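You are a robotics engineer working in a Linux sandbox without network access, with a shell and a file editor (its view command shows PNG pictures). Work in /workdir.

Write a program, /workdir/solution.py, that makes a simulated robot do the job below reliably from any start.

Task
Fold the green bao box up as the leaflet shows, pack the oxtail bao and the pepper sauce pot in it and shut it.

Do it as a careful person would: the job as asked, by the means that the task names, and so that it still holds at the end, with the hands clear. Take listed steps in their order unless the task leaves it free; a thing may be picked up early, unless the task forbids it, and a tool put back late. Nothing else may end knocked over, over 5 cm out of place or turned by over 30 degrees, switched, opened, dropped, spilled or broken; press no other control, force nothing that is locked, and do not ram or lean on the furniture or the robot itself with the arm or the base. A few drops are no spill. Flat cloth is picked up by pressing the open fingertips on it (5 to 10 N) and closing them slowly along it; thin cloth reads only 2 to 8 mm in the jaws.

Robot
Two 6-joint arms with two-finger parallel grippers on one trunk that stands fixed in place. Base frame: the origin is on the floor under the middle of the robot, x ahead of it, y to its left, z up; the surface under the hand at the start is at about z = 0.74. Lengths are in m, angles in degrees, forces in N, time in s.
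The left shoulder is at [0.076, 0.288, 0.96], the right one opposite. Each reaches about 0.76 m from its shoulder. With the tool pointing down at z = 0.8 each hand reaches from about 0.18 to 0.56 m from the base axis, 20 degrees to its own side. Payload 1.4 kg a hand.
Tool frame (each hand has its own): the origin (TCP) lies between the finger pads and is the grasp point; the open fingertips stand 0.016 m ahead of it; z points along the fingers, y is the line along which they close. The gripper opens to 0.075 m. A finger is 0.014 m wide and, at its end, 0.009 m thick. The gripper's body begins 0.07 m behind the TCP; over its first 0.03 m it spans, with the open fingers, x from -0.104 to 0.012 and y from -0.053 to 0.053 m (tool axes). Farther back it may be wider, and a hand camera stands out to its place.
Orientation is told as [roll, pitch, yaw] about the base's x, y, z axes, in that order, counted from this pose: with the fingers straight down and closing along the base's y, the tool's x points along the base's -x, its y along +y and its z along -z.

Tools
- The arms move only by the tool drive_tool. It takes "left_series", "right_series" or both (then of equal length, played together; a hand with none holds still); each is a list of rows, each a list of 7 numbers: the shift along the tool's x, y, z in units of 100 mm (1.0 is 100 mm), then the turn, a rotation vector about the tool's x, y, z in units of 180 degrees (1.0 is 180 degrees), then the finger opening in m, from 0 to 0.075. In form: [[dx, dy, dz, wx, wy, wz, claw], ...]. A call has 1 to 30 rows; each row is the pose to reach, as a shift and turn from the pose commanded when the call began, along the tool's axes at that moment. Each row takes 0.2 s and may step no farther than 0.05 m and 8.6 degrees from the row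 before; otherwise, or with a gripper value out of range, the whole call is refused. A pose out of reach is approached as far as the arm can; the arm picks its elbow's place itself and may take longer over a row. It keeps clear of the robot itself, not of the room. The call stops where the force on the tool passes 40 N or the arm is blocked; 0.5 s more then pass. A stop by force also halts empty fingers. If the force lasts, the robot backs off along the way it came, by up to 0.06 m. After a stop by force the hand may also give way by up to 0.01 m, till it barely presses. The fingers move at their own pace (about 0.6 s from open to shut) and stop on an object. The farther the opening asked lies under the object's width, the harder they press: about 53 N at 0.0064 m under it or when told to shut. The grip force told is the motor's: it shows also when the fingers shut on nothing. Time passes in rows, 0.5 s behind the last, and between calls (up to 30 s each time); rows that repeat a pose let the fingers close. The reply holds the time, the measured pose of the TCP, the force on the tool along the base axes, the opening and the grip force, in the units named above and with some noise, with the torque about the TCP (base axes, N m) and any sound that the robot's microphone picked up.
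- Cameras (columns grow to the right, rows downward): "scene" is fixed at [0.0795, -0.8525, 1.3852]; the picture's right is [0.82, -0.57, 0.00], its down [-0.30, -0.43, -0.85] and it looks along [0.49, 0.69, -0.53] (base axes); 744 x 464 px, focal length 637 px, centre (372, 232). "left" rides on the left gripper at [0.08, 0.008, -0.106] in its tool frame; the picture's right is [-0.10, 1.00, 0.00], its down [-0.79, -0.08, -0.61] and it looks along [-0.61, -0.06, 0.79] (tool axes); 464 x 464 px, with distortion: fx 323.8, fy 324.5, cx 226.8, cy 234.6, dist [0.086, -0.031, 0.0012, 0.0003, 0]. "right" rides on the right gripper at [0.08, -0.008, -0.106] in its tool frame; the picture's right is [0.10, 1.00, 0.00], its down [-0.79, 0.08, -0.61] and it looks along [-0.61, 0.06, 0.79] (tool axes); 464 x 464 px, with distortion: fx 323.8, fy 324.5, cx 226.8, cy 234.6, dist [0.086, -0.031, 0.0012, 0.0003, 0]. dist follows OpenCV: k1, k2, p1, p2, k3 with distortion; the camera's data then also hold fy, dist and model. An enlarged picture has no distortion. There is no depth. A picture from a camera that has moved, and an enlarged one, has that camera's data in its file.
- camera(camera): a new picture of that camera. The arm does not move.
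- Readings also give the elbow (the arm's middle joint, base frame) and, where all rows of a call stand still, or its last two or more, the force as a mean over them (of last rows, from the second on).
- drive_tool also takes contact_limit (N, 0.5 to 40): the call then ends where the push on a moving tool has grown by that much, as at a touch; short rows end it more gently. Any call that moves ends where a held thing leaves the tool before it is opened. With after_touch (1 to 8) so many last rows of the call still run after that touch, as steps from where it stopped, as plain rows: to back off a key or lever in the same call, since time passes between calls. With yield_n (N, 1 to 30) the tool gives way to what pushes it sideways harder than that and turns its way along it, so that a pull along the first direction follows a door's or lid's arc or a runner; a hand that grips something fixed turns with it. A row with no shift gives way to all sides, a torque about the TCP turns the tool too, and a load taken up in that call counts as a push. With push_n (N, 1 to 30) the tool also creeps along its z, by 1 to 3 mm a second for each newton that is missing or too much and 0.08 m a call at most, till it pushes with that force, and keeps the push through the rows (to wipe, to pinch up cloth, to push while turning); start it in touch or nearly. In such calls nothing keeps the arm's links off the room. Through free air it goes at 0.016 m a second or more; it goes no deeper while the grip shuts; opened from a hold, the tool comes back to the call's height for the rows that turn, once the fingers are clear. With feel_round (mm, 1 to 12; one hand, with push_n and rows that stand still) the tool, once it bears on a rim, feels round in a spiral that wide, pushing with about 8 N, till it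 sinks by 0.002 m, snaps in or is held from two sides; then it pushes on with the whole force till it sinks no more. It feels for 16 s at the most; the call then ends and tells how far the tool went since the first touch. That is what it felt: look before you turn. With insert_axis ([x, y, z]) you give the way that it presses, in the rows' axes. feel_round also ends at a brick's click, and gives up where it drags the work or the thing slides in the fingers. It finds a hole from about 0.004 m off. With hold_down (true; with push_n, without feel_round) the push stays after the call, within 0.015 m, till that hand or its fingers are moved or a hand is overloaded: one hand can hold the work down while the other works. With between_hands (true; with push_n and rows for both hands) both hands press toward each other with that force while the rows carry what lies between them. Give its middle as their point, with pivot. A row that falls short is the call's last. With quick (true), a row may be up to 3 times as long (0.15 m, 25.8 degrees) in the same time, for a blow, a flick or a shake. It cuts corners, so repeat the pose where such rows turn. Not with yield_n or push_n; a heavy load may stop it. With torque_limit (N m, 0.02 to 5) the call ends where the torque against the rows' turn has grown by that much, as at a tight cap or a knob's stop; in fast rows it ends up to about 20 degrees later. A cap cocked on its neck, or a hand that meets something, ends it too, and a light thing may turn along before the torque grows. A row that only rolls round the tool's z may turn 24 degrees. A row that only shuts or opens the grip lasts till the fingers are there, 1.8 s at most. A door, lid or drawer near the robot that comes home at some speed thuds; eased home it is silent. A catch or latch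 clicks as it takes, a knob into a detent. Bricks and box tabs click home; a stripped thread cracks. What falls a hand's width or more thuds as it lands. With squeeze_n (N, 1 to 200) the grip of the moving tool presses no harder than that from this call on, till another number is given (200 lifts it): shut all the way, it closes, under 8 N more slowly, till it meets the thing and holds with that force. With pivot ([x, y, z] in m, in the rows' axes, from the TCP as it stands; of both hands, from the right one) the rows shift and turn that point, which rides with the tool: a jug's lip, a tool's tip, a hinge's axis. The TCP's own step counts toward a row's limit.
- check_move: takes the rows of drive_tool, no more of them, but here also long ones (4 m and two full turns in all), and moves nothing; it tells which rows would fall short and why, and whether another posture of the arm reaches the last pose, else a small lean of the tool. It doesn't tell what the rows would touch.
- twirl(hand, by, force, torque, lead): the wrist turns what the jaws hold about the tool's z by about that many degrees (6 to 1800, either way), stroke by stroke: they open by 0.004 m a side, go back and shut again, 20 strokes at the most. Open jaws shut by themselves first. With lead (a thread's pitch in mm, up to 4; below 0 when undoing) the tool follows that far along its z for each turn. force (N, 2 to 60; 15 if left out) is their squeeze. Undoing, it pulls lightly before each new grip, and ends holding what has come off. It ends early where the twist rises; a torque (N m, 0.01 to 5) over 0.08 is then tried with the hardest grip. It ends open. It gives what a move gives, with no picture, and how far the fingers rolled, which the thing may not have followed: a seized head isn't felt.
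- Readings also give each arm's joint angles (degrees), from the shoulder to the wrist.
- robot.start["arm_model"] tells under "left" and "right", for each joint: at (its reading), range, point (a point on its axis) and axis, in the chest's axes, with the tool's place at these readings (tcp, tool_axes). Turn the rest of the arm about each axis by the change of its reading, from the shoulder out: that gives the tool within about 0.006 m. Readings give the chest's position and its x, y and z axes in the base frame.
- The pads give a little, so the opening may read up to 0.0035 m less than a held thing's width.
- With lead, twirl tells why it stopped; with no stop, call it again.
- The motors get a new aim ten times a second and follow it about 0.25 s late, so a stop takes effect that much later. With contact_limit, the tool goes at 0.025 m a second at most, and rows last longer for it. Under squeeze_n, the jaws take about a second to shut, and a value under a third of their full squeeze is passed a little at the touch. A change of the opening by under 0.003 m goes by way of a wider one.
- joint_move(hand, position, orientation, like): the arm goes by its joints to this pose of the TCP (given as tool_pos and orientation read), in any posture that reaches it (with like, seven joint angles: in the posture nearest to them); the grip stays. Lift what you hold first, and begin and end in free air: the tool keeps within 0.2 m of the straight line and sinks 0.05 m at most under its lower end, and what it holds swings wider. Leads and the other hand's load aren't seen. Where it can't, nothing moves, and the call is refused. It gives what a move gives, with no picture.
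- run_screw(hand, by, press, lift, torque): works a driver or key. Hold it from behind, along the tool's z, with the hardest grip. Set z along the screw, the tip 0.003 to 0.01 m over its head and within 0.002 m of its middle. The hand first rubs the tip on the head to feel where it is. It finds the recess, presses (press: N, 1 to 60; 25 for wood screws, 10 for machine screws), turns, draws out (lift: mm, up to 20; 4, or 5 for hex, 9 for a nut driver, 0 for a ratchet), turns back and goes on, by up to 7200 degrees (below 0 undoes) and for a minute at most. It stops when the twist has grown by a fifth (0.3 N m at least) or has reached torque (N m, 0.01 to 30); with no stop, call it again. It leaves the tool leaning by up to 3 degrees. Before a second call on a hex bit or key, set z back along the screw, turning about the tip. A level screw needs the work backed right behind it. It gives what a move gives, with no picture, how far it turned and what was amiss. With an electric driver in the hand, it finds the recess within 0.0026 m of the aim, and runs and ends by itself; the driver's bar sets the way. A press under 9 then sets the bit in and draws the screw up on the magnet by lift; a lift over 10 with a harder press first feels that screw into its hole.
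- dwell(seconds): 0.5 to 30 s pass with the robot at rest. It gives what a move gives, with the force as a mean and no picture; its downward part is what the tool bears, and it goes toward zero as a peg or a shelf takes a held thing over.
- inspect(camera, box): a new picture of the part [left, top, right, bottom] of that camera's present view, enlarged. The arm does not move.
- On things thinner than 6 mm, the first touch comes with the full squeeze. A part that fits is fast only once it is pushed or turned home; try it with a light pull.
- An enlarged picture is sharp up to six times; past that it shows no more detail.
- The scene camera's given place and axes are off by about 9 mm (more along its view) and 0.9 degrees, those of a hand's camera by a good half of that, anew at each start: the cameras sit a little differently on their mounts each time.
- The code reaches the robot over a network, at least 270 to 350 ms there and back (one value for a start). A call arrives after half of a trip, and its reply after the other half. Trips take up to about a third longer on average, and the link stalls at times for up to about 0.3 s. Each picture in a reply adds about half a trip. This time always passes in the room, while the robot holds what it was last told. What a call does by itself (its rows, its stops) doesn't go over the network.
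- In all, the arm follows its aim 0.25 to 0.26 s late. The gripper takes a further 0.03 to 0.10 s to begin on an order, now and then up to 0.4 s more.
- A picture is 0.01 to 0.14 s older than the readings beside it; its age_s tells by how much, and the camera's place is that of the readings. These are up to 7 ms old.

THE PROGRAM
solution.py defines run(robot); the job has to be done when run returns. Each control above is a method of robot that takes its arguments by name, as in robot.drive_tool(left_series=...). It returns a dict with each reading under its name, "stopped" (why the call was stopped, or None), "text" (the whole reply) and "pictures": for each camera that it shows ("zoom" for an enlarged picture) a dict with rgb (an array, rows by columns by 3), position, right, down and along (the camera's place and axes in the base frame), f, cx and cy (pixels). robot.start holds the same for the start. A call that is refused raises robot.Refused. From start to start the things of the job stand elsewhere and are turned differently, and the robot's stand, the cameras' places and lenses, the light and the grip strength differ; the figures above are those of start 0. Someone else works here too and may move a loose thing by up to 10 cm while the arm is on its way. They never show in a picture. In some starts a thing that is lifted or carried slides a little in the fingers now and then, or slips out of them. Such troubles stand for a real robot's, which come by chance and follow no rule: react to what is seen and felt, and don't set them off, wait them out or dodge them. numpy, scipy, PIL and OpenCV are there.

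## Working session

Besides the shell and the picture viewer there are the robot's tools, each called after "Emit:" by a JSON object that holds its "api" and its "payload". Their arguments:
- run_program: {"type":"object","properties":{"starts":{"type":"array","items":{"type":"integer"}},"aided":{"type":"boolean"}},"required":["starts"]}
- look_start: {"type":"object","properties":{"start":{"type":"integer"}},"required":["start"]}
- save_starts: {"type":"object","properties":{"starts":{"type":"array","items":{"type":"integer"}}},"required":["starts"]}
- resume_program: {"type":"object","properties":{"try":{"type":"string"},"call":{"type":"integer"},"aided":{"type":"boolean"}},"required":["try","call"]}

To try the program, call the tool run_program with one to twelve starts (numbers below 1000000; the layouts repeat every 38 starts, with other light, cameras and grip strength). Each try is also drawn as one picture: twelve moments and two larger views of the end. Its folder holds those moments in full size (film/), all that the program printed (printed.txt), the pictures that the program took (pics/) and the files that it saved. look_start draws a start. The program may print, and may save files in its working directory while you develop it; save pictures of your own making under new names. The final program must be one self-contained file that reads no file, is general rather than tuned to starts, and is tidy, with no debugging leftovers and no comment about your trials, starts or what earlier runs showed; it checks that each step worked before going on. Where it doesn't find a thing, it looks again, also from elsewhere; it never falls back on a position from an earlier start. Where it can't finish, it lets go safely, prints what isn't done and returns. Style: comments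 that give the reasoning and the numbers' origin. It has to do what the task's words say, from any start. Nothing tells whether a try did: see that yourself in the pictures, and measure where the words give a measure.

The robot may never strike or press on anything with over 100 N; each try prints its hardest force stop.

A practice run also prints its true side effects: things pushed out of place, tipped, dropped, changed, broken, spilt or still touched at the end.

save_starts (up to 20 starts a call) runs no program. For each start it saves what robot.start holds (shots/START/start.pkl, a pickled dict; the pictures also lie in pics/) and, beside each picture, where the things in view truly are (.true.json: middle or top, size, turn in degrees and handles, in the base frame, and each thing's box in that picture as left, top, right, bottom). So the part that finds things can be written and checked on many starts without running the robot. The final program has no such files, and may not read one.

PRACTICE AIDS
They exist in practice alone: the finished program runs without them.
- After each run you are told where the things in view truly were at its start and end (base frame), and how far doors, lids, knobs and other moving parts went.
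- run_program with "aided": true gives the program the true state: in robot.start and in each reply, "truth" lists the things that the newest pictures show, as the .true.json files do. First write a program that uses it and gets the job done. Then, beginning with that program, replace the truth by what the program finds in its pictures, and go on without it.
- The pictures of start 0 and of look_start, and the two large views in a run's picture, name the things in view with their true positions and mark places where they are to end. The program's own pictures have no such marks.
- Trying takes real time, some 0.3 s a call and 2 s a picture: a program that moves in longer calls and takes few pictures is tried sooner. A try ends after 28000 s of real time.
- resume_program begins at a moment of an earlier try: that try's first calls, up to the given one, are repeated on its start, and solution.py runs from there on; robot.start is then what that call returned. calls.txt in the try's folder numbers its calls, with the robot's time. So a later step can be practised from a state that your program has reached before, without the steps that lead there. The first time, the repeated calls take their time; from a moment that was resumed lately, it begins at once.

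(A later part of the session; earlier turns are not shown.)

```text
truly, parts that move: green bao box left inner wall turns from 90 (shut) to 0 (open) degrees: 0 at the start, 0 to 135 on the way, 95.2 at the end; green bao box left wall top turns from 90 (shut) to 0 (open) degrees: 0 at the start, -0.5 to 88 on the way, 84.2 at the end; green bao box left outer wall turns from 90 (shut) to 0 (open) degrees: -0 at the start, -0.6 to 90.4 on the way, 89.6 at the end; green bao box left front ear turns from 90 (shut) to 0 (open) degrees: -0 at the start, -7.3 to 163.9 on the way, 89.5 at the end; green bao box left back ear turns from 90 (shut) to 0 (open) degrees: 0 at the start, -16.5 to 161.9 on the way, 89.5 at the end; green bao box front wall turns from 90 (shut) to 0 (open) degrees: 0 at the start, 0 to 144.4 on the way, 89.6 at the end; green bao box back wall turns from 90 (shut) to 0 (open) degrees: -0 at the start, -0 to 148.2 on the way, 89.3 at the end; green bao box left lid wing turns from 90 (shut) to 0 (open) degrees: 0 at the start, -37.1 to 166.1 on the way, 90.1 at the end
The box is folded, packed and shut.

start 23: the program ran to its end; ended at 1137 s after 506 calls; force stops 0; side effects: none; picture: runs/088_start23/film.png
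truly, at the start (base frame, m): green bao box middle [0.318, -0.009, 0.741], turned -91.0 degrees; oxtail bao middle [0.325, 0.339, 0.761], turned -166.0 degrees; green bao box inside top [0.322, -0.009, 0.742], turned -91.0 degrees; pepper sauce pot middle [0.346, -0.403, 0.756], turned 154.0 degrees; green bao box right outer wall middle [0.316, -0.134, 0.741], turned to -0.0 degrees (shut 90.0, open 0.0); green bao box right wall top middle [0.315, -0.169, 0.741], turned to 0.0 degrees (shut 90.0, open 0.0); green bao box right inner wall middle [0.314, -0.205, 0.741], turned to 0.0 degrees (shut 90.0, open 0.0); green bao box right front ear middle [0.228, -0.121, 0.741], turned to -0.0 degrees (shut 90.0, open 0.0); green bao box right back ear middle [0.404, -0.124, 0.741], turned to 0.0 degrees (shut 90.0, open 0.0); green bao box front wall middle [0.229, -0.007, 0.741], turned to 0.0 degrees (shut 90.0, open 0.0); green bao box back wall middle [0.408, -0.011, 0.741], turned to -0.0 degrees (shut 90.0, open 0.0); green bao box left front ear middle [0.233, 0.106, 0.741], turned to -0.0 degrees (shut 90.0, open 0.0); green bao box left outer wall middle [0.321, 0.115, 0.741], turned to -0.0 degrees (shut 90.0, open 0.0); green bao box right lid wing middle [0.495, -0.121, 0.741], turned to 0.0 degrees (shut 90.0, open 0.0); green bao box left wall top middle [0.322, 0.151, 0.741], turned to 0.0 degrees (shut 90.0, open 0.0); green bao box left inner wall middle [0.323, 0.186, 0.741], turned to 0.0 degrees (shut 90.0, open 0.0)
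truly, at the end (base frame, m): green bao box middle [0.411, 0.0, 0.741], turned -91.0 degrees; green bao box right wall top middle [0.41, -0.088, 0.808], turned to 87.5 degrees (shut 90.0, open 0.0); green bao box left wall top middle [0.412, 0.089, 0.808], turned to 84.5 degrees (shut 90.0, open 0.0); green bao box right outer wall middle [0.41, -0.091, 0.775], turned to 89.6 degrees (shut 90.0, open 0.0); green bao box right lid wing middle [0.411, -0.082, 0.781], turned to 90.4 degrees (shut 90.0, open 0.0); green bao box right front ear middle [0.379, -0.088, 0.773], turned to 89.5 degrees (shut 90.0, open 0.0); green bao box right inner wall middle [0.41, -0.086, 0.775], turned to 91.8 degrees (shut 90.0, open 0.0); green bao box left outer wall middle [0.412, 0.091, 0.775], turned to 89.6 degrees (shut 90.0, open 0.0); green bao box left lid wing middle [0.413, 0.083, 0.781], turned to 89.2 degrees (shut 90.0, open 0.0); green bao box left inner wall middle [0.412, 0.086, 0.776], turned to 94.8 degrees (shut 90.0, open 0.0); green bao box lid middle [0.412, 0.0, 0.806], turned to 91.9 degrees (shut 90.0, open 0.0); green bao box front wall middle [0.355, 0.001, 0.774], turned to 89.7 degrees (shut 90.0, open 0.0); green bao box tuck flap middle [0.357, 0.001, 0.773], turned to 87.7 degrees (shut 90.0, open 0.0); green bao box back wall middle [0.467, 0.0, 0.775], turned to 90.3 degrees (shut 90.0, open 0.0); leaflet middle [0.715, -0.343, 0.873], turned -91.0 degrees
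truly, parts that move: green bao box right outer wall turns from 90 (shut) to 0 (open) degrees: -0 at the start, -3.3 to 90.3 on the way, 89.6 at the end; green bao box right wall top turns from 90 (shut) to 0 (open) degrees: 0 at the start, -0.9 to 99.3 on the way, 87.5 at the end; green bao box right inner wall turns from 90 (shut) to 0 (open) degrees: 0 at the start, 0 to 102.3 on the way, 91.8 at the end; green bao box right front ear turns from 90 (shut) to 0 (open) degrees: -0 at the start, -8.6 to 165.4 on the way, 89.5 at the end; green bao box right back ear turns from 90 (shut) to 0 (open) degrees: 0 at the start, -15.3 to 164.8 on the way, 89.5 at the end; green bao box front wall turns from 90 (shut) to 0 (open) degrees: 0 at the start, 0 to 145.1 on the way, 89.7 at the end; green bao box back wall turns from 90 (shut) to 0 (open) degrees: -0 at the start, -0 to 148 on the way, 90.3 at the end; green bao box left front ear turns from 90 (shut) to 0 (open) degrees: -0 at the start, -8.6 to 164.3 on the way, 89.5 at the end
The box is folded, packed and shut.

start 24: the program ran to its end; ended at 1249 s after 546 calls; force stops 0; side effects: none; picture: runs/088_start24/film.png
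truly, at the start (base frame, m): green bao box middle [0.453, 0.179, 0.741], turned 42.0 degrees; oxtail bao middle [0.559, 0.559, 0.761], turned -86.0 degrees; green bao box inside top [0.45, 0.182, 0.742], turned 42.0 degrees; pepper sauce pot middle [0.602, -0.181, 0.756], turned -25.0 degrees; green bao box tuck flap middle [0.277, 0.375, 0.741], turned to -0.0 degrees (shut 90.0, open 0.0); square curry jar middle [0.505, -0.67, 0.79], turned -98.0 degrees; square allspice jar middle [0.595, -0.62, 0.79], turned -82.0 degrees; green bao box right lid wing middle [0.413, 0.384, 0.741], turned to 0.0 degrees (shut 90.0, open 0.0); green bao box lid middle [0.334, 0.311, 0.741], turned to -0.0 degrees (shut 90.0, open 0.0); green bao box left lid wing middle [0.253, 0.24, 0.741], turned to 0.0 degrees (shut 90.0, open 0.0); green bao box right back ear middle [0.478, 0.32, 0.741], turned to 0.0 degrees (shut 90.0, open 0.0); green bao box back wall middle [0.393, 0.246, 0.741], turned to -0.0 degrees (shut 90.0, open 0.0)
truly, at the end (base frame, m): green bao box middle [0.412, 0.005, 0.741], turned -89.0 degrees; green bao box left wall top middle [0.411, 0.093, 0.808], turned to 84.6 degrees (shut 90.0, open 0.0); green bao box right wall top middle [0.413, -0.084, 0.808], turned to 88.6 degrees (shut 90.0, open 0.0); green bao box left outer wall middle [0.411, 0.096, 0.775], turned to 89.6 degrees (shut 90.0, open 0.0); green bao box right outer wall middle [0.413, -0.087, 0.775], turned to 89.6 degrees (shut 90.0, open 0.0); green bao box left inner wall middle [0.411, 0.09, 0.776], turned to 94.8 degrees (shut 90.0, open 0.0); green bao box right lid wing middle [0.417, -0.078, 0.781], turned to 89.2 degrees (shut 90.0, open 0.0); green bao box right inner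 wall middle [0.413, -0.081, 0.775], turned to 90.8 degrees (shut 90.0, open 0.0); green bao box lid middle [0.416, 0.005, 0.806], turned to 94.3 degrees (shut 90.0, open 0.0); green bao box tuck flap middle [0.36, 0.004, 0.773], turned to 85.0 degrees (shut 90.0, open 0.0); green bao box front wall middle [0.356, 0.004, 0.774], turned to 89.7 degrees (shut 90.0, open 0.0); green bao box back wall middle [0.469, 0.005, 0.775], turned to 87.8 degrees (shut 90.0, open 0.0); leaflet middle [0.795, -0.168, 0.873], turned -99.0 degrees
truly, parts that move: green bao box tuck flap turns from 90 (shut) to 0 (open) degrees: -0 at the start, -0.9 to 124.2 on the way, 85 at the end; green bao box right lid wing turns from 90 (shut) to 0 (open) degrees: 0 at the start, -2.3 to 165 on the way, 89.2 at the end; green bao box lid turns from 90 (shut) to 0 (open) degrees: -0 at the start, -1.6 to 94.3 on the way, 94.3 at the end; green bao box left lid wing turns from 90 (shut) to 0 (open) degrees: 0 at the start, -37.3 to 166.4 on the way, 89.9 at the end; green bao box right back ear turns from 90 (shut) to 0 (open) degrees: 0 at the start, -15 to 163.6 on the way, 89.5 at the end; green bao box back wall turns from 90 (shut) to 0 (open) degrees: -0 at the start, -0.1 to 147.8 on the way, 87.8 at the end; green bao box left back ear turns from 90 (shut) to 0 (open) degrees: 0 at the start, -15 to 164.9 on the way, 89.5 at the end; green bao box left outer wall turns from 90 (shut) to 0 (open) degrees: -0 at the start, -0.7 to 90.4 on the way, 89.6 at the end
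The box is folded, packed and shut.

start 25: the program ran to its end; ended at 263 s after 133 calls; force stops 0; side effects: none; picture: runs/088_start25/film.png
truly, at the start (base frame, m): green bao box middle [0.318, 0.065, 0.741], turned -58.0 degrees; oxtail bao middle [0.454, 0.369, 0.761], turned -151.0 degrees; green bao box inside top [0.321, 0.067, 0.742], turned -58.0 degrees; pepper sauce pot middle [0.271, -0.425, 0.756], turned 126.0 degrees; green bao box left back ear middle [0.332, 0.208, 0.741], turned to 0.0 degrees (shut 90.0, open 0.0); green bao box back wall middle [0.394, 0.113, 0.741], turned to -0.0 degrees (shut 90.0, open 0.0); green bao box left lid wing middle [0.412, 0.252, 0.741], turned to 0.0 degrees (shut 90.0, open 0.0); green bao box left outer wall middle [0.252, 0.17, 0.741], turned to -0.0 degrees (shut 90.0, open 0.0); green bao box lid middle [0.468, 0.16, 0.741], turned to -0.0 degrees (shut 90.0, open 0.0); green bao box left wall top middle [0.232, 0.201, 0.741], turned to 0.0 degrees (shut 90.0, open 0.0); green bao box left inner wall middle [0.214, 0.23, 0.741], turned to 0.0 degrees (shut 90.0, open 0.0); green bao box right back ear middle [0.453, 0.016, 0.741], turned to 0.0 degrees (shut 90.0, open 0.0); green bao box front wall middle [0.243, 0.017, 0.741], turned to 0.0 degrees (shut 90.0, open 0.0); green bao box tuck flap middle [0.54, 0.206, 0.741], turned to -0.0 degrees (shut 90.0, open 0.0); green bao box right lid wing middle [0.527, 0.069, 0.741], turned to 0.0 degrees (shut 90.0, open 0.0); green bao box right outer wall middle [0.384, -0.04, 0.741], turned to -0.0 degrees (shut 90.0, open 0.0)
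truly, at the end (base frame, m): green bao box middle [0.318, 0.065, 0.741], turned -58.0 degrees; oxtail bao middle [0.454, 0.369, 0.761], turned -151.0 degrees; green bao box inside top [0.321, 0.067, 0.742], turned -58.0 degrees; pepper sauce pot middle [0.271, -0.425, 0.756], turned 126.0 degrees; green bao box left lid wing middle [0.412, 0.252, 0.741], turned to 0.0 degrees (shut 90.0, open 0.0); green bao box left back ear middle [0.332, 0.208, 0.741], turned to 0.0 degrees (shut 90.0, open 0.0); green bao box lid middle [0.468, 0.16, 0.741], turned to -0.0 degrees (shut 90.0, open 0.0); green bao box back wall middle [0.394, 0.113, 0.741], turned to -0.0 degrees (shut 90.0, open 0.0); green bao box right inner wall middle [0.422, -0.1, 0.741], turned to 0.0 degrees (shut 90.0, open 0.0); green bao box left outer wall middle [0.252, 0.17, 0.741], turned to -0.0 degrees (shut 90.0, open 0.0); green bao box left wall top middle [0.232, 0.201, 0.741], turned to 0.0 degrees (shut 90.0, open 0.0); green bao box right wall top middle [0.404, -0.07, 0.741], turned to 0.0 degrees (shut 90.0, open 0.0); green bao box left inner wall middle [0.214, 0.23, 0.741], turned to 0.0 degrees (shut 90.0, open 0.0); green bao box tuck flap middle [0.54, 0.206, 0.741], turned to -0.0 degrees (shut 90.0, open 0.0); green bao box right front ear middle [0.304, -0.078, 0.741], turned to -0.0 degrees (shut 90.0, open 0.0); green bao box right outer wall middle [0.384, -0.04, 0.741], turned to -0.0 degrees (shut 90.0, open 0.0)
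truly, parts that move: green bao box left back ear turns from 90 (shut) to 0 (open) degrees: 0 at the start, 0 to 0 on the way, 0 at the end; green bao box back wall turns from 90 (shut) to 0 (open) degrees: -0 at the start, -0 to -0 on the way, -0 at the end; green bao box left lid wing turns from 90 (shut) to 0 (open) degrees: 0 at the start, 0 to 0 on the way, 0 at the end; green bao box left outer wall turns from 90 (shut) to 0 (open) degrees: -0 at the start, -0 to -0 on the way, -0 at the end; green bao box lid turns from 90 (shut) to 0 (open) degrees: -0 at the start, -0 to -0 on the way, -0 at the end; green bao box left wall top turns from 90 (shut) to 0 (open) degrees: 0 at the start, 0 to 0 on the way, 0 at the end; green bao box left inner wall turns from 90 (shut) to 0 (open) degrees: 0 at the start, 0 to 0 on the way, 0 at the end; green bao box right back ear turns from 90 (shut) to 0 (open) degrees: 0 at the start, 0 to 0 on the way, 0 at the end
Stopped: the arms could not be calibrated on the blank. Not done: get ready; fold the back wall up; fold the front wall up; fold the ears in; fold and lock the side walls; pack the bao and the pot; fold the lid's wings and tuck; shut the lid.

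start 26: the program ran to its end; ended at 205 s after 103 calls; force stops 0; side effects: none; picture: runs/088_start26/film.png
truly, at the start (base frame, m): green bao box middle [0.445, 0.106, 0.741], turned -157.0 degrees; oxtail bao middle [0.354, 0.318, 0.761], turned 109.0 degrees; green bao box inside top [0.446, 0.102, 0.742], turned -157.0 degrees; pepper sauce pot middle [0.497, -0.302, 0.756], turned 168.0 degrees; green bao box right front ear middle [0.306, 0.143, 0.741], turned to -0.0 degrees (shut 90.0, open 0.0); green bao box front wall middle [0.41, 0.188, 0.741], turned to 0.0 degrees (shut 90.0, open 0.0); green bao box right outer wall middle [0.33, 0.058, 0.741], turned to -0.0 degrees (shut 90.0, open 0.0); green bao box left front ear middle [0.515, 0.231, 0.741], turned to -0.0 degrees (shut 90.0, open 0.0); green bao box right wall top middle [0.297, 0.044, 0.741], turned to 0.0 degrees (shut 90.0, open 0.0); green bao box right inner wall middle [0.264, 0.03, 0.741], turned to 0.0 degrees (shut 90.0, open 0.0); square curry jar middle [0.505, -0.72, 0.79], turned -98.0 degrees; green bao box left outer wall middle [0.559, 0.154, 0.741], turned to -0.0 degrees (shut 90.0, open 0.0); green bao box right back ear middle [0.374, -0.019, 0.741], turned to 0.0 degrees (shut 90.0, open 0.0); green bao box back wall middle [0.479, 0.023, 0.741], turned to -0.0 degrees (shut 90.0, open 0.0); square allspice jar middle [0.595, -0.67, 0.79], turned -82.0 degrees; green bao box left wall top middle [0.592, 0.168, 0.741], turned to 0.0 degrees (shut 90.0, open 0.0)
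truly, at the end (base frame, m): green bao box middle [0.445, 0.106, 0.741], turned -157.0 degrees; oxtail bao middle [0.354, 0.318, 0.761], turned 109.0 degrees; green bao box inside top [0.446, 0.102, 0.742], turned -157.0 degrees; pepper sauce pot middle [0.497, -0.302, 0.756], turned 168.0 degrees; green bao box front wall middle [0.41, 0.188, 0.741], turned to 0.0 degrees (shut 90.0, open 0.0); green bao box left front ear middle [0.515, 0.231, 0.741], turned to -0.0 degrees (shut 90.0, open 0.0); green bao box right front ear middle [0.306, 0.143, 0.741], turned to -0.0 degrees (shut 90.0, open 0.0); green bao box right lid wing middle [0.414, -0.1, 0.741], turned to 0.0 degrees (shut 90.0, open 0.0); green bao box left outer wall middle [0.559, 0.154, 0.741], turned to -0.0 degrees (shut 90.0, open 0.0); green bao box right outer wall middle [0.33, 0.058, 0.741], turned to -0.0 degrees (shut 90.0, open 0.0); green bao box left wall top middle [0.592, 0.168, 0.741], turned to 0.0 degrees (shut 90.0, open 0.0); green bao box tuck flap middle [0.546, -0.137, 0.741], turned to -0.0 degrees (shut 90.0, open 0.0); green bao box right wall top middle [0.297, 0.044, 0.741], turned to 0.0 degrees (shut 90.0, open 0.0); green bao box back wall middle [0.479, 0.023, 0.741], turned to -0.0 degrees (shut 90.0, open 0.0); green bao box left inner wall middle [0.625, 0.182, 0.741], turned to 0.0 degrees (shut 90.0, open 0.0); green bao box right back ear middle [0.374, -0.019, 0.741], turned to 0.0 degrees (shut 90.0, open 0.0)
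truly, parts that move: green bao box right front ear turns from 90 (shut) to 0 (open) degrees: -0 at the start, -0 to -0 on the way, -0 at the end; green bao box front wall turns from 90 (shut) to 0 (open) degrees: 0 at the start, 0 to 0 on the way, 0 at the end; green bao box right outer wall turns from 90 (shut) to 0 (open) degrees: -0 at the start, -0 to -0 on the way, -0 at the end; green bao box left front ear turns from 90 (shut) to 0 (open) degrees: -0 at the start, -0 to -0 on the way, -0 at the end; green bao box right wall top turns from 90 (shut) to 0 (open) degrees: 0 at the start, 0 to 0 on the way, 0 at the end; green bao box right inner wall turns from 90 (shut) to 0 (open) degrees: 0 at the start, 0 to 0 on the way, 0 at the end; green bao box left outer wall turns from 90 (shut) to 0 (open) degrees: -0 at the start, -0 to -0 on the way, -0 at the end; green bao box right back ear turns from 90 (shut) to 0 (open) degrees: 0 at the start, 0 to 0 on the way, 0 at the end
Stopped: the arms could not be calibrated on the blank. Not done: get ready; fold the back wall up; fold the front wall up; fold the ears in; fold and lock the side walls; pack the bao and the pot; fold the lid's wings and tuck; shut the lid.

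start 27: the program ran to its end; ended at 1303 s after 569 calls; force stops 0; side effects: none; picture: runs/088_start27/film.png
truly, at the start (base frame, m): green bao box middle [0.443, 0.026, 0.741], turned -81.0 degrees; oxtail bao middle [0.538, 0.282, 0.761], turned 60.0 degrees; green bao box inside top [0.447, 0.027, 0.742], turned -81.0 degrees; pepper sauce pot middle [0.461, -0.237, 0.756], turned -40.0 degrees; green bao box left front ear middle [0.339, 0.125, 0.741], turned to -0.0 degrees (shut 90.0, open 0.0); green bao box front wall middle [0.355, 0.012, 0.741], turned to 0.0 degrees (shut 90.0, open 0.0); green bao box left outer wall middle [0.424, 0.149, 0.741], turned to -0.0 degrees (shut 90.0, open 0.0); green bao box left wall top middle [0.418, 0.184, 0.741], turned to 0.0 degrees (shut 90.0, open 0.0); green bao box left inner wall middle [0.413, 0.219, 0.741], turned to 0.0 degrees (shut 90.0, open 0.0); green bao box left back ear middle [0.512, 0.151, 0.741], turned to 0.0 degrees (shut 90.0, open 0.0); green bao box right front ear middle [0.373, -0.099, 0.741], turned to -0.0 degrees (shut 90.0, open 0.0); green bao box back wall middle [0.531, 0.04, 0.741], turned to -0.0 degrees (shut 90.0, open 0.0); green bao box right outer wall middle [0.462, -0.097, 0.741], turned to -0.0 degrees (shut 90.0, open 0.0); green bao box left lid wing middle [0.603, 0.16, 0.741], turned to 0.0 degrees (shut 90.0, open 0.0); green bao box right wall top middle [0.467, -0.132, 0.741], turned to 0.0 degrees (shut 90.0, open 0.0); green bao box right back ear middle [0.547, -0.073, 0.741], turned to 0.0 degrees (shut 90.0, open 0.0)
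truly, at the end (base frame, m): green bao box middle [0.408, 0.002, 0.741], turned -90.0 degrees; green bao box right wall top middle [0.407, -0.087, 0.808], turned to 88.0 degrees (shut 90.0, open 0.0); green bao box left wall top middle [0.409, 0.091, 0.808], turned to 85.4 degrees (shut 90.0, open 0.0); green bao box right outer wall middle [0.407, -0.089, 0.775], turned to 89.6 degrees (shut 90.0, open 0.0); green bao box right lid wing middle [0.408, -0.081, 0.781], turned to 89.2 degrees (shut 90.0, open 0.0); green bao box right inner wall middle [0.407, -0.084, 0.775], turned to 91.4 degrees (shut 90.0, open 0.0); green bao box left outer wall middle [0.409, 0.093, 0.775], turned to 89.6 degrees (shut 90.0, open 0.0); green bao box left lid wing middle [0.409, 0.084, 0.781], turned to 91.0 degrees (shut 90.0, open 0.0); green bao box left inner wall middle [0.409, 0.088, 0.775], turned to 93.9 degrees (shut 90.0, open 0.0); green bao box lid middle [0.408, 0.002, 0.806], turned to 91.6 degrees (shut 90.0, open 0.0); green bao box front wall middle [0.352, 0.002, 0.774], turned to 89.8 degrees (shut 90.0, open 0.0); green bao box back wall middle [0.464, 0.001, 0.775], turned to 90.5 degrees (shut 90.0, open 0.0); leaflet middle [0.784, -0.24, 0.873], turned -101.0 degrees
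truly, parts that move: green bao box left front ear turns from 90 (shut) to 0 (open) degrees: -0 at the start, -6.4 to 166 on the way, 89.5 at the end; green bao box front wall turns from 90 (shut) to 0 (open) degrees: 0 at the start, 0 to 143.8 on the way, 89.8 at the end; green bao box left outer wall turns from 90 (shut) to 0 (open) degrees: -0 at the start, -0.9 to 90.4 on the way, 89.6 at the end; green bao box left wall top turns from 90 (shut) to 0 (open) degrees: 0 at the start, -0.5 to 88.6 on the way, 85.4 at the end; green bao box left inner wall turns from 90 (shut) to 0 (open) degrees: 0 at the start, 0 to 136.5 on the way, 93.9 at the end; green bao box left back ear turns from 90 (shut) to 0 (open) degrees: 0 at the start, -17.4 to 164.8 on the way, 89.5 at the end; green bao box right front ear turns from 90 (shut) to 0 (open) degrees: -0 at the start, -6.4 to 163 on the way, 89.5 at the end; green bao box back wall turns from 90 (shut) to 0 (open) degrees: -0 at the start, -0 to 148.5 on the way, 90.5 at the end
The box is folded, packed and shut.

start 28: the program ran to its end; ended at 1239 s after 530 calls; force stops 0; side effects: none; picture: runs/088_start28/film.png
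truly, at the start (base frame, m): green bao box middle [0.425, 0.058, 0.741], turned -128.0 degrees; oxtail bao middle [0.373, 0.312, 0.761], turned 102.0 degrees; green bao box inside top [0.428, 0.056, 0.742], turned -128.0 degrees; pepper sauce pot middle [0.492, -0.395, 0.756], turned 155.0 degrees; green bao box front wall middle [0.355, 0.113, 0.741], turned to 0.0 degrees (shut 90.0, open 0.0); green bao box left front ear middle [0.425, 0.201, 0.741], turned to -0.0 degrees (shut 90.0, open 0.0); green bao box right front ear middle [0.286, 0.023, 0.741], turned to -0.0 degrees (shut 90.0, open 0.0); green bao box left outer wall middle [0.502, 0.156, 0.741], turned to -0.0 degrees (shut 90.0, open 0.0); green bao box right outer wall middle [0.348, -0.04, 0.741], turned to -0.0 degrees (shut 90.0, open 0.0); green bao box left wall top middle [0.524, 0.184, 0.741], turned to 0.0 degrees (shut 90.0, open 0.0); green bao box right wall top middle [0.326, -0.068, 0.741], turned to 0.0 degrees (shut 90.0, open 0.0); green bao box left inner wall middle [0.545, 0.212, 0.741], turned to 0.0 degrees (shut 90.0, open 0.0); green bao box right inner wall middle [0.304, -0.096, 0.741], turned to 0.0 degrees (shut 90.0, open 0.0); green bao box back wall middle [0.495, 0.003, 0.741], turned to -0.0 degrees (shut 90.0, open 0.0); square curry jar middle [0.555, -0.77, 0.79], turned -98.0 degrees; green bao box left back ear middle [0.564, 0.093, 0.741], turned to 0.0 degrees (shut 90.0, open 0.0)
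truly, at the end (base frame, m): green bao box left wall top middle [0.42, 0.095, 0.808], turned to 85.2 degrees (shut 90.0, open 0.0); green bao box right wall top middle [0.42, -0.082, 0.808], turned to 87.6 degrees (shut 90.0, open 0.0); green bao box left outer wall middle [0.42, 0.098, 0.775], turned to 89.6 degrees (shut 90.0, open 0.0); green bao box left front ear middle [0.389, 0.095, 0.773], turned to 89.5 degrees (shut 90.0, open 0.0); green bao box left inner wall middle [0.42, 0.092, 0.775], turned to 94.2 degrees (shut 90.0, open 0.0); green bao box right outer wall middle [0.42, -0.084, 0.775], turned to 89.6 degrees (shut 90.0, open 0.0); green bao box right lid wing middle [0.423, -0.076, 0.781], turned to 89.3 degrees (shut 90.0, open 0.0); green bao box right inner wall middle [0.42, -0.079, 0.775], turned to 91.8 degrees (shut 90.0, open 0.0); green bao box lid middle [0.422, 0.007, 0.806], turned to 92.9 degrees (shut 90.0, open 0.0); green bao box front wall middle [0.364, 0.006, 0.774], turned to 89.8 degrees (shut 90.0, open 0.0); green bao box tuck flap middle [0.367, 0.006, 0.773], turned to 86.6 degrees (shut 90.0, open 0.0); green bao box back wall middle [0.477, 0.007, 0.775], turned to 89.2 degrees (shut 90.0, open 0.0)
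truly, parts that move: green bao box front wall turns from 90 (shut) to 0 (open) degrees: 0 at the start, -0.1 to 144.6 on the way, 89.8 at the end; green bao box left front ear turns from 90 (shut) to 0 (open) degrees: -0 at the start, -7.6 to 163.8 on the way, 89.5 at the end; green bao box right front ear turns from 90 (shut) to 0 (open) degrees: -0 at the start, -7.7 to 165.2 on the way, 89.5 at the end; green bao box left outer wall turns from 90 (shut) to 0 (open) degrees: -0 at the start, -0.6 to 90.4 on the way, 89.6 at the end; green bao box right outer wall turns from 90 (shut) to 0 (open) degrees: -0 at the start, -2.8 to 90.1 on the way, 89.6 at the end; green bao box left wall top turns from 90 (shut) to 0 (open) degrees: 0 at the start, -0.5 to 88.1 on the way, 85.2 at the end; green bao box right wall top turns from 90 (shut) to 0 (open) degrees: 0 at the start, -0.7 to 97.1 on the way, 87.6 at the end; green bao box left inner wall turns from 90 (shut) to 0 (open) degrees: 0 at the start, 0 to 132.3 on the way, 94.2 at the end
The box is folded, packed and shut.

start 29: the program ran to its end; ended at 1145 s after 504 calls; force stops 0; side effects: none; picture: runs/088_start29/film.png
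truly, at the start (base frame, m): green bao box middle [0.48, 0.038, 0.741], turned -59.0 degrees; oxtail bao middle [0.354, 0.344, 0.761], turned -109.0 degrees; green bao box inside top [0.483, 0.041, 0.742], turned -59.0 degrees; pepper sauce pot middle [0.317, -0.143, 0.756], turned 86.0 degrees; green bao box front wall middle [0.403, -0.008, 0.741], turned to 0.0 degrees (shut 90.0, open 0.0); green bao box left front ear middle [0.346, 0.09, 0.741], turned to -0.0 degrees (shut 90.0, open 0.0); green bao box right front ear middle [0.463, -0.104, 0.741], turned to -0.0 degrees (shut 90.0, open 0.0); green bao box left outer wall middle [0.415, 0.145, 0.741], turned to -0.0 degrees (shut 90.0, open 0.0); green bao box right outer wall middle [0.544, -0.068, 0.741], turned to -0.0 degrees (shut 90.0, open 0.0); green bao box left wall top middle [0.397, 0.176, 0.741], turned to 0.0 degrees (shut 90.0, open 0.0); green bao box right wall top middle [0.562, -0.099, 0.741], turned to 0.0 degrees (shut 90.0, open 0.0); green bao box left inner wall middle [0.379, 0.206, 0.741], turned to 0.0 degrees (shut 90.0, open 0.0); green bao box right inner wall middle [0.581, -0.129, 0.741], turned to 0.0 degrees (shut 90.0, open 0.0); green bao box back wall middle [0.556, 0.085, 0.741], turned to -0.0 degrees (shut 90.0, open 0.0)
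truly, at the end (base frame, m): green bao box middle [0.418, 0.013, 0.741], turned -88.0 degrees; green bao box left wall top middle [0.414, 0.102, 0.808], turned to 85.2 degrees (shut 90.0, open 0.0); green bao box right wall top middle [0.421, -0.076, 0.808], turned to 88.4 degrees (shut 90.0, open 0.0); green bao box left outer wall middle [0.414, 0.104, 0.775], turned to 89.6 degrees (shut 90.0, open 0.0); green bao box right outer wall middle [0.421, -0.078, 0.775], turned to 89.6 degrees (shut 90.0, open 0.0); green bao box left lid wing middle [0.418, 0.095, 0.781], turned to 91.1 degrees (shut 90.0, open 0.0); green bao box right lid wing middle [0.424, -0.07, 0.781], turned to 89.2 degrees (shut 90.0, open 0.0); green bao box left inner wall middle [0.414, 0.099, 0.775], turned to 94.1 degrees (shut 90.0, open 0.0); green bao box right inner wall middle [0.421, -0.073, 0.775], turned to 91.0 degrees (shut 90.0, open 0.0); green bao box lid middle [0.421, 0.013, 0.806], turned to 93.9 degrees (shut 90.0, open 0.0); green bao box front wall middle [0.362, 0.011, 0.774], turned to 90.2 degrees (shut 90.0, open 0.0); green bao box tuck flap middle [0.365, 0.011, 0.773], turned to 85.5 degrees (shut 90.0, open 0.0); green bao box back wall middle [0.475, 0.015, 0.775], turned to 88.2 degrees (shut 90.0, open 0.0); leaflet middle [0.823, -0.231, 0.873], turned -91.0 degrees
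truly, parts that move: green bao box front wall turns from 90 (shut) to 0 (open) degrees: 0 at the start, 0 to 145.5 on the way, 90.2 at the end; green bao box left front ear turns from 90 (shut) to 0 (open) degrees: -0 at the start, -9.3 to 164.1 on the way, 89.5 at the end; green bao box right front ear turns from 90 (shut) to 0 (open) degrees: -0 at the start, -9.3 to 163 on the way, 89.5 at the end; green bao box left outer wall turns from 90 (shut) to 0 (open) degrees: -0 at the start, -0.8 to 90.4 on the way, 89.6 at the end; green bao box right outer wall turns from 90 (shut) to 0 (open) degrees: -0 at the start, -2.4 to 90 on the way, 89.6 at the end; green bao box left wall top turns from 90 (shut) to 0 (open) degrees: 0 at the start, -0.5 to 87.5 on the way, 85.2 at the end; green bao box right wall top turns from 90 (shut) to 0 (open) degrees: 0 at the start, -0.7 to 101.1 on the way, 88.4 at the end; green bao box left inner wall turns from 90 (shut) to 0 (open) degrees: 0 at the start, 0 to 138.7 on the way, 94.1 at the end
The box is folded, packed and shut.

start 30: the program ran to its end; ended at 1127 s after 507 calls; force stops 0; side effects: none; picture: runs/088_start30/film.png
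truly, at the start (base frame, m): green bao box middle [0.385, -0.125, 0.741], turned -79.0 degrees; oxtail bao middle [0.466, 0.332, 0.761], turned 178.0 degrees; green bao box inside top [0.389, -0.124, 0.742], turned -79.0 degrees; pepper sauce pot middle [0.264, -0.385, 0.756], turned -116.0 degrees; green bao box right front ear middle [0.32, -0.252, 0.741], turned to -0.0 degrees (shut 90.0, open 0.0); green bao box right outer wall middle [0.408, -0.247, 0.741], turned to -0.0 degrees (shut 90.0, open 0.0); green bao box right wall top middle [0.415, -0.282, 0.741], turned to 0.0 degrees (shut 90.0, open 0.0); green bao box right inner wall middle [0.422, -0.317, 0.741], turned to 0.0 degrees (shut 90.0, open 0.0); green bao box front wall middle [0.297, -0.141, 0.741], turned to 0.0 degrees (shut 90.0, open 0.0); green bao box right back ear middle [0.492, -0.219, 0.741], turned to 0.0 degrees (shut 90.0, open 0.0); green bao box back wall middle [0.473, -0.108, 0.741], turned to -0.0 degrees (shut 90.0, open 0.0); green bao box left front ear middle [0.277, -0.03, 0.741], turned to -0.0 degrees (shut 90.0, open 0.0); green bao box right lid wing middle [0.581, -0.197, 0.741], turned to 0.0 degrees (shut 90.0, open 0.0); green bao box left outer wall middle [0.361, -0.002, 0.741], turned to -0.0 degrees (shut 90.0, open 0.0); green bao box lid middle [0.559, -0.091, 0.741], turned to -0.0 degrees (shut 90.0, open 0.0); green bao box left back ear middle [0.45, 0.003, 0.741], turned to 0.0 degrees (shut 90.0, open 0.0)
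truly, at the end (base frame, m): green bao box middle [0.431, -0.002, 0.741], turned -89.0 degrees; green bao box left wall top middle [0.429, 0.087, 0.808], turned to 84.7 degrees (shut 90.0, open 0.0); green bao box right wall top middle [0.432, -0.091, 0.808], turned to 87.6 degrees (shut 90.0, open 0.0); green bao box left outer wall middle [0.429, 0.089, 0.775], turned to 89.6 degrees (shut 90.0, open 0.0); green bao box left lid wing middle [0.431, 0.08, 0.781], turned to 90.0 degrees (shut 90.0, open 0.0); green bao box left inner wall middle [0.429, 0.084, 0.775], turned to 94.7 degrees (shut 90.0, open 0.0); green bao box right outer wall middle [0.432, -0.093, 0.775], turned to 89.6 degrees (shut 90.0, open 0.0); green bao box right front ear middle [0.4, -0.091, 0.773], turned to 89.5 degrees (shut 90.0, open 0.0); green bao box right lid wing middle [0.433, -0.085, 0.781], turned to 89.3 degrees (shut 90.0, open 0.0); green bao box right inner wall middle [0.432, -0.088, 0.775], turned to 91.8 degrees (shut 90.0, open 0.0); green bao box lid middle [0.432, -0.002, 0.806], turned to 92.5 degrees (shut 90.0, open 0.0); green bao box front wall middle [0.374, -0.003, 0.774], turned to 89.4 degrees (shut 90.0, open 0.0); green bao box tuck flap middle [0.377, -0.003, 0.773], turned to 87.0 degrees (shut 90.0, open 0.0); green bao box back wall middle [0.487, -0.001, 0.775], turned to 89.7 degrees (shut 90.0, open 0.0); leaflet middle [0.7, -0.411, 0.873], turned -99.0 degrees
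truly, parts that move: green bao box right front ear turns from 90 (shut) to 0 (open) degrees: -0 at the start, -10.5 to 165.4 on the way, 89.5 at the end; green bao box right outer wall turns from 90 (shut) to 0 (open) degrees: -0 at the start, -3.7 to 90.4 on the way, 89.6 at the end; green bao box right wall top turns from 90 (shut) to 0 (open) degrees: 0 at the start, -0.8 to 102.4 on the way, 87.6 at the end; green bao box right inner wall turns from 90 (shut) to 0 (open) degrees: 0 at the start, 0 to 104.4 on the way, 91.8 at the end; green bao box front wall turns from 90 (shut) to 0 (open) degrees: 0 at the start, 0 to 146 on the way, 89.4 at the end; green bao box right back ear turns from 90 (shut) to 0 (open) degrees: 0 at the start, -16.7 to 164.8 on the way, 89.5 at the end; green bao box back wall turns from 90 (shut) to 0 (open) degrees: -0 at the start, -0 to 148.3 on the way, 89.7 at the end; green bao box left front ear turns from 90 (shut) to 0 (open) degrees: -0 at the start, -10.5 to 164.3 on the way, 89.5 at the end
The box is folded, packed and shut.

start 31: the program ran to its end; ended at 1146 s after 503 calls; force stops 0; side effects: none; picture: runs/088_start31/film.png
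truly, at the start (base frame, m): green bao box middle [0.409, 0.058, 0.741], turned -61.0 degrees; oxtail bao middle [0.473, 0.358, 0.761], turned 32.0 degrees; green bao box inside top [0.412, 0.06, 0.742], turned -61.0 degrees; pepper sauce pot middle [0.457, -0.338, 0.756], turned -171.0 degrees; green bao box right front ear middle [0.388, -0.084, 0.741], turned to -0.0 degrees (shut 90.0, open 0.0); green bao box front wall middle [0.331, 0.014, 0.741], turned to 0.0 degrees (shut 90.0, open 0.0); green bao box left front ear middle [0.277, 0.114, 0.741], turned to -0.0 degrees (shut 90.0, open 0.0); green bao box left outer wall middle [0.348, 0.167, 0.741], turned to -0.0 degrees (shut 90.0, open 0.0); green bao box left wall top middle [0.33, 0.198, 0.741], turned to 0.0 degrees (shut 90.0, open 0.0); green bao box left inner wall middle [0.313, 0.229, 0.741], turned to 0.0 degrees (shut 90.0, open 0.0); green bao box right outer wall middle [0.47, -0.051, 0.741], turned to -0.0 degrees (shut 90.0, open 0.0); green bao box right wall top middle [0.487, -0.082, 0.741], turned to 0.0 degrees (shut 90.0, open 0.0); green bao box right inner wall middle [0.505, -0.113, 0.741], turned to 0.0 degrees (shut 90.0, open 0.0); green bao box left back ear middle [0.43, 0.2, 0.741], turned to 0.0 degrees (shut 90.0, open 0.0); green bao box back wall middle [0.487, 0.102, 0.741], turned to -0.0 degrees (shut 90.0, open 0.0); green bao box right back ear middle [0.541, 0.002, 0.741], turned to 0.0 degrees (shut 90.0, open 0.0)
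truly, at the end (base frame, m): green bao box middle [0.424, -0.001, 0.741], turned -89.0 degrees; green bao box right wall top middle [0.425, -0.09, 0.808], turned to 87.4 degrees (shut 90.0, open 0.0); green bao box left wall top middle [0.422, 0.088, 0.808], turned to 85.7 degrees (shut 90.0, open 0.0); green bao box right outer wall middle [0.425, -0.092, 0.775], turned to 89.6 degrees (shut 90.0, open 0.0); green bao box right lid wing middle [0.427, -0.084, 0.781], turned to 89.7 degrees (shut 90.0, open 0.0); green bao box left outer wall middle [0.422, 0.09, 0.775], turned to 89.6 degrees (shut 90.0, open 0.0); green bao box right inner wall middle [0.425, -0.087, 0.775], turned to 92.0 degrees (shut 90.0, open 0.0); green bao box left lid wing middle [0.425, 0.081, 0.781], turned to 91.4 degrees (shut 90.0, open 0.0); green bao box left inner wall middle [0.422, 0.085, 0.775], turned to 93.7 degrees (shut 90.0, open 0.0); green bao box lid middle [0.426, -0.001, 0.806], turned to 93.1 degrees (shut 90.0, open 0.0); green bao box front wall middle [0.368, -0.002, 0.774], turned to 90.9 degrees (shut 90.0, open 0.0); green bao box tuck flap middle [0.371, -0.002, 0.773], turned to 86.4 degrees (shut 90.0, open 0.0); green bao box back wall middle [0.48, 0.0, 0.775], turned to 89.1 degrees (shut 90.0, open 0.0); leaflet middle [0.728, -0.269, 0.873], turned -98.0 degrees
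truly, parts that move: green bao box right front ear turns from 90 (shut) to 0 (open) degrees: -0 at the start, -6.9 to 168.5 on the way, 89.5 at the end; green bao box front wall turns from 90 (shut) to 0 (open) degrees: 0 at the start, 0 to 144.2 on the way, 90.9 at the end; green bao box left front ear turns from 90 (shut) to 0 (open) degrees: -0 at the start, -6.9 to 165.3 on the way, 89.5 at the end; green bao box left outer wall turns from 90 (shut) to 0 (open) degrees: -0 at the start, -0.6 to 90.4 on the way, 89.6 at the end; green bao box left wall top turns from 90 (shut) to 0 (open) degrees: 0 at the start, -0.6 to 88 on the way, 85.7 at the end; green bao box left inner wall turns from 90 (shut) to 0 (open) degrees: 0 at the start, 0 to 136.7 on the way, 93.7 at the end; green bao box right outer wall turns from 90 (shut) to 0 (open) degrees: -0 at the start, -2.3 to 90.3 on the way, 89.6 at the end; green bao box right wall top turns from 90 (shut) to 0 (open) degrees: 0 at the start, -0.8 to 96.4 on the way, 87.4 at the end
The box is folded, packed and shut.
```

```bash
cd /workdir
cat new/f_survey.py; cat runs/088_start25/printed.txt; ls runs/088_start25 runs/088_start25/pics | head -120
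```

```text
# ---------------------------------------------------------------- calibration on the flat blank

# Fingertip places round the blank's middle (x, outward, height) and angles, like those of the work.
SURVEY = [(-0.03, 0.10, 0.12, 0, 0, 15), (-0.03, 0.06, 0.11, 50, 0, 0), (-0.01, 0.07, 0.09, 90, -15, -10),
          (0.03, 0.05, 0.10, 90, -20, 25), (-0.03, 0.0, 0.10, 40, -15, 25), (-0.03, 0.02, 0.10, 0, -25, 0),
          (0.01, 0.02, 0.12, 0, -5, 40), (-0.03, 0.10, 0.10, -45, 0, 0), (0.03, 0.10, 0.08, 0, 10, 20)]
FLAT_CORNERS = corners((-0.125, 0.295), (-0.23, 0.23), [0])


def aside(rig, arm):
    """A pose out at the arm's side: farther back only if the arm would else be in the scene camera's way."""
    middle = corners(np.linspace(0.25, 0.65, 7), np.linspace(-0.2, 0.25, 7), [TABLE])
    sights = np.linspace(middle, rig.robot.start["pictures"]["scene"]["position"], 60)

    def hidden(T):
        joints = np.r_[arm.forward(arm.inverse(T, arm.zero))[1], [T[:3, 3]]]
        links = np.linspace(joints[:-1], joints[1:], 8).reshape(-1, 3)
        return max(np.mean(cKDTree(links).query(sights)[0].min(0) < 0.07), 0.15)

    return min((hand_at(arm, (x, arm.sign * y, TABLE + 0.19), (yaw, 0, 0))
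                for x, y, yaw in ((0.15, 0.53, -30), (0.0, 0.53, -70), (-0.08, 0.5, -90))), key=hidden)


def lookout(arm, y, yaw=0):
    """As high as the wrist lets a hand look down from, `y` to its own side."""
    return hand_at(arm, (0.29, arm.sign * y, TABLE + 0.205), (yaw, 2, 0))


def find_tip(light, guess):
    """The pixel of a fingertip's end, in a picture in which the finger is the darkest thing."""
    x0, y0 = np.round(guess).astype(int) - 36
    patch = cv2.resize(light[y0:y0 + 72, x0:x0 + 72], None, fx=4, fy=4, interpolation=cv2.INTER_CUBIC)
    level = 0.5 * (np.percentile(patch, 4) + np.percentile(patch[:100], 20))
    labels = cv2.connectedComponents((patch < level).astype(np.uint8))[1]
    foot = labels[-1][labels[-1] > 0]
    if not len(foot):
        return np.full(2, np.nan)
    rows, columns = np.nonzero(labels == np.bincount(foot).argmax())
    top = rows.min()
    if top == 0:
        return np.full(2, np.nan)
    return np.array([x0 + (columns[np.abs(rows - top - 10) <= 4].mean() + 0.5) / 4, y0 + top / 4]) - 0.5


class Shot:
    """A hand's picture of the flat blank: the camera's pose in the blank's frame, and the arm's readings."""

    def __init__(self, arm, view, box, weight):
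        self.arm, self.view, self.camera, self.weight = arm, view, inv(box) @ view.camera, weight
        self.q, self.width, self.loads = arm.q, arm.width, arm.loads(arm.q)
        self.tool = inv(arm.forward(arm.q)[0]) @ arm.read


def calibrate(rig, surveys):
    """Fit the joints' errors, the cameras' mounts and the blank's places to [(blank's pose, shots), ...].

    Gives the last place of the blank and the share of its shots that the fit explains.
    """
    fingers = []
    for arm in rig.arms:
        own = [shot for _, shots in surveys for shot in shots if shot.arm is arm]
        if len(own) > 4:       # the fingers stand still in the pictures while all else moves
            ends = corners([0.006], np.array([-1, 1]) * (own[-1].width / 2 + 0.001), [0.0142])
            light = np.median([shot.view.light for shot in own], 0).astype(np.float32)
            tips = [find_tip(light, guess) for guess in own[0].view.pixels(ends, arm.told_mount)]
            fingers.append((arm, own[0].view, ends, np.array(tips)))
    # How far each unknown may be off: the mount, then each joint's offset, give and play.
    spread = np.r_[[0.005] * 3, [0.01] * 3, np.radians([0.7, 0.7, 0.7, 2, 1, 2]),
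                   np.radians([1e-3, 0.3, 1, 1, 1, 1e-3]), np.radians([1e-3, 0.3, 0.1, 0.25, 0.25, 0.25])]
    spread = np.r_[spread, spread, [0.02, 0.02, 0.05] * len(surveys)]

    def unpack(x):
        for arm, own in zip(rig.arms, x[:48].reshape(2, -1)):
            arm.mount, arm.error = arm.told_mount @ pose(rot(own[3:6]), own[:3]), own[6:].reshape(3, 6)
        return [lying(box[0, 3] + dx, box[1, 3] + dy, heading(box) + np.degrees(turn))
                for (box, _), (dx, dy, turn) in zip(surveys, x[48:].reshape(-1, 3))]

    def misses(x):
        places, result = unpack(x), [x / spread]
        for arm, view, ends, tips in fingers:
            result.append(np.nan_to_num(view.pixels(ends, arm.mount) - tips).ravel() / 0.4)
        for place, (_, shots) in zip(places, surveys):
            for shot in shots:
                T = shot.arm.forward(shot.q + (shot.arm.error * shot.loads).sum(0))[0] @ shot.tool
                shown = place @ shot.camera @ inv(shot.arm.mount)
                result.append(shot.weight * np.r_[(shown[:3, 3] - T[:3, 3]) / 0.0007,
                                                  rotvec(shown[:3, :3] @ T[:3, :3].T) / 0.003])
        return np.concatenate(result)

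    fit = least_squares(misses, np.zeros(len(spread)), x_scale=spread, loss="soft_l1", f_scale=2, max_nfev=8)
    fit = least_squares(misses, fit.x, x_scale=spread, loss="cauchy", f_scale=2.5, max_nfev=6)
    last = fit.fun[-6 * len(surveys[-1][1]):].reshape(-1, 6)
    return unpack(fit.x)[-1], np.mean(np.abs(last).max(1) < 6)


def align(view, box, turns):
    """Set a view's camera to the pose from which it sees the flat blank at `box`; tells whether that fits."""
    view.camera = box @ inv(find_blank(view, turns)[0]) @ view.camera
    return fit_camera(view, box) > 120        # of some 450 points on the outline


def locate_blank(rig):
    """The flat blank's pose to a few centimetres, from the scene camera or else from a hand's."""
    for arm in [None] + rig.arms:
        if arm:
            rig.swing({arm: lookout(arm, 0.06)})
        box, share = find_blank(rig.look(arm) if arm else rig.look_down(), range(-180, 180, 4))
        if arm:
            rig.swing({arm: aside(rig, arm)})
        if share > 0.7:
            return box
    raise Failure("the flat blank was not found")


def survey_shots(rig, arm, box, first):
    """One hand's shots of the flat blank. The first time, a shot from high up gives a rough calibration."""
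    shots = []
    middle = np.array([max(box[0, 3], 0.36), arm.sign * max(arm.sign * box[1, 3], -0.09), TABLE])      # in reach
    poses = [(hand_at(arm, middle + [x, arm.sign * y, z], angles), 1) for x, y, z, *angles in SURVEY]
    if first:
        rig.swing({arm: lookout(arm, max(arm.sign * box[1, 3] + 0.06, 0))})
        view = rig.look(arm)
        if align(view, box, heading(box) + np.arange(-12, 13, 3)):
            shots.append(Shot(arm, view, box, 1))
            box = calibrate(rig, [(box, shots)])[0]
    else:
        poses.append((beside(arm), 2))       # the box is looked at from there
    for target, weight in poses:
        if arm.margin(target) > 4:
            rig.swing({arm: target})
            view = rig.look(arm)
            if fit_camera(view, box) > 60:
                shots.append(Shot(arm, view, box, weight))
    rig.swing({arm: aside(rig, arm)})
    return shots


def survey(rig, earlier=()):
    """Calibrate both arms and the scene camera on the flat blank, which must lie still meanwhile."""
    rig.swing({arm: aside(rig, arm) for arm in rig.arms})
    for _ in range(3):
        box = locate_blank(rig)

        def scene_in_blank():
            view = rig.look_down(apply(box, FLAT_CORNERS))
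            told = inv(rig.scene_fix) @ view.camera
            fits = align(view, box, heading(box) + np.arange(-12, 13, 3))
            return inv(box) @ view.camera @ inv(told) if fits else None

        before = scene_in_blank()
        shots = [survey_shots(rig, arm, box, not earlier) for arm in rig.arms]
        after = scene_in_blank()
        shifted = before is not None and (after is None or gap(inv(before), inv(after))[0] > 0.004)
        if shifted or min(map(len, shots)) < 5:
            continue
        rig.box, explained = calibrate(rig, [*earlier, (box, shots[0] + shots[1])])
        if explained > 0.8:
            if after is not None:
                rig.scene_fix, rig.scene_known = rig.box @ after, True
            return [*earlier, (rig.box, shots[0] + shots[1])]
    raise Failure("the arms could not be calibrated on the blank")
Stopped: the arms could not be calibrated on the blank. Not done: get ready; fold the back wall up; fold the front wall up; fold the ears in; fold and lock the side walls; pack the bao and the pot; fold the lid's wings and tuck; shut the lid.
runs/088_start25:
calls.txt
film
film.png
pics
printed.txt
solution.py

runs/088_start25/pics:
000_left.json
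000_left.png
000_right.json
000_right.png
000_scene.json
000_scene.png
002_scene.json
002_scene.png
003_zoom.json
003_zoom.png
005_left.json
005_left.png
008_left.json
008_left.png
010_left.json
010_left.png
013_left.json
013_left.png
015_left.json
015_left.png
018_left.json
018_left.png
020_left.json
020_left.png
023_left.json
023_left.png
025_left.json
025_left.png
028_left.json
028_left.png
032_right.json
032_right.png
034_right.json
034_right.png
037_right.json
037_right.png
039_right.json
039_right.png
042_right.json
042_right.png
044_right.json
044_right.png
047_right.json
047_right.png
049_right.json
049_right.png
052_right.json
052_right.png
055_zoom.json
055_zoom.png
056_scene.json
056_scene.png
057_zoom.json
057_zoom.png
059_left.json
059_left.png
062_left.json
062_left.png
065_left.json
065_left.png
067_left.json
067_left.png
070_left.json
070_left.png
072_left.json
072_left.png
075_left.json
075_left.png
077_left.json
077_left.png
080_left.json
080_left.png
082_left.json
082_left.png
086_right.json
086_right.png
089_right.json
089_right.png
091_right.json
091_right.png
093_right.json
093_right.png
096_right.json
096_right.png
098_right.json
098_right.png
100_right.json
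100_right.png
103_right.json
103_right.png
105_right.json
105_right.png
108_zoom.json
108_zoom.png
109_scene.json
109_scene.png
110_zoom.json
110_zoom.png
112_left.json
112_left.png
114_left.json
114_left.png
117_left.json
117_left.png
119_left.json
119_left.png
121_left.json
121_left.png
124_left.json
124_left.png
126_left.json
```

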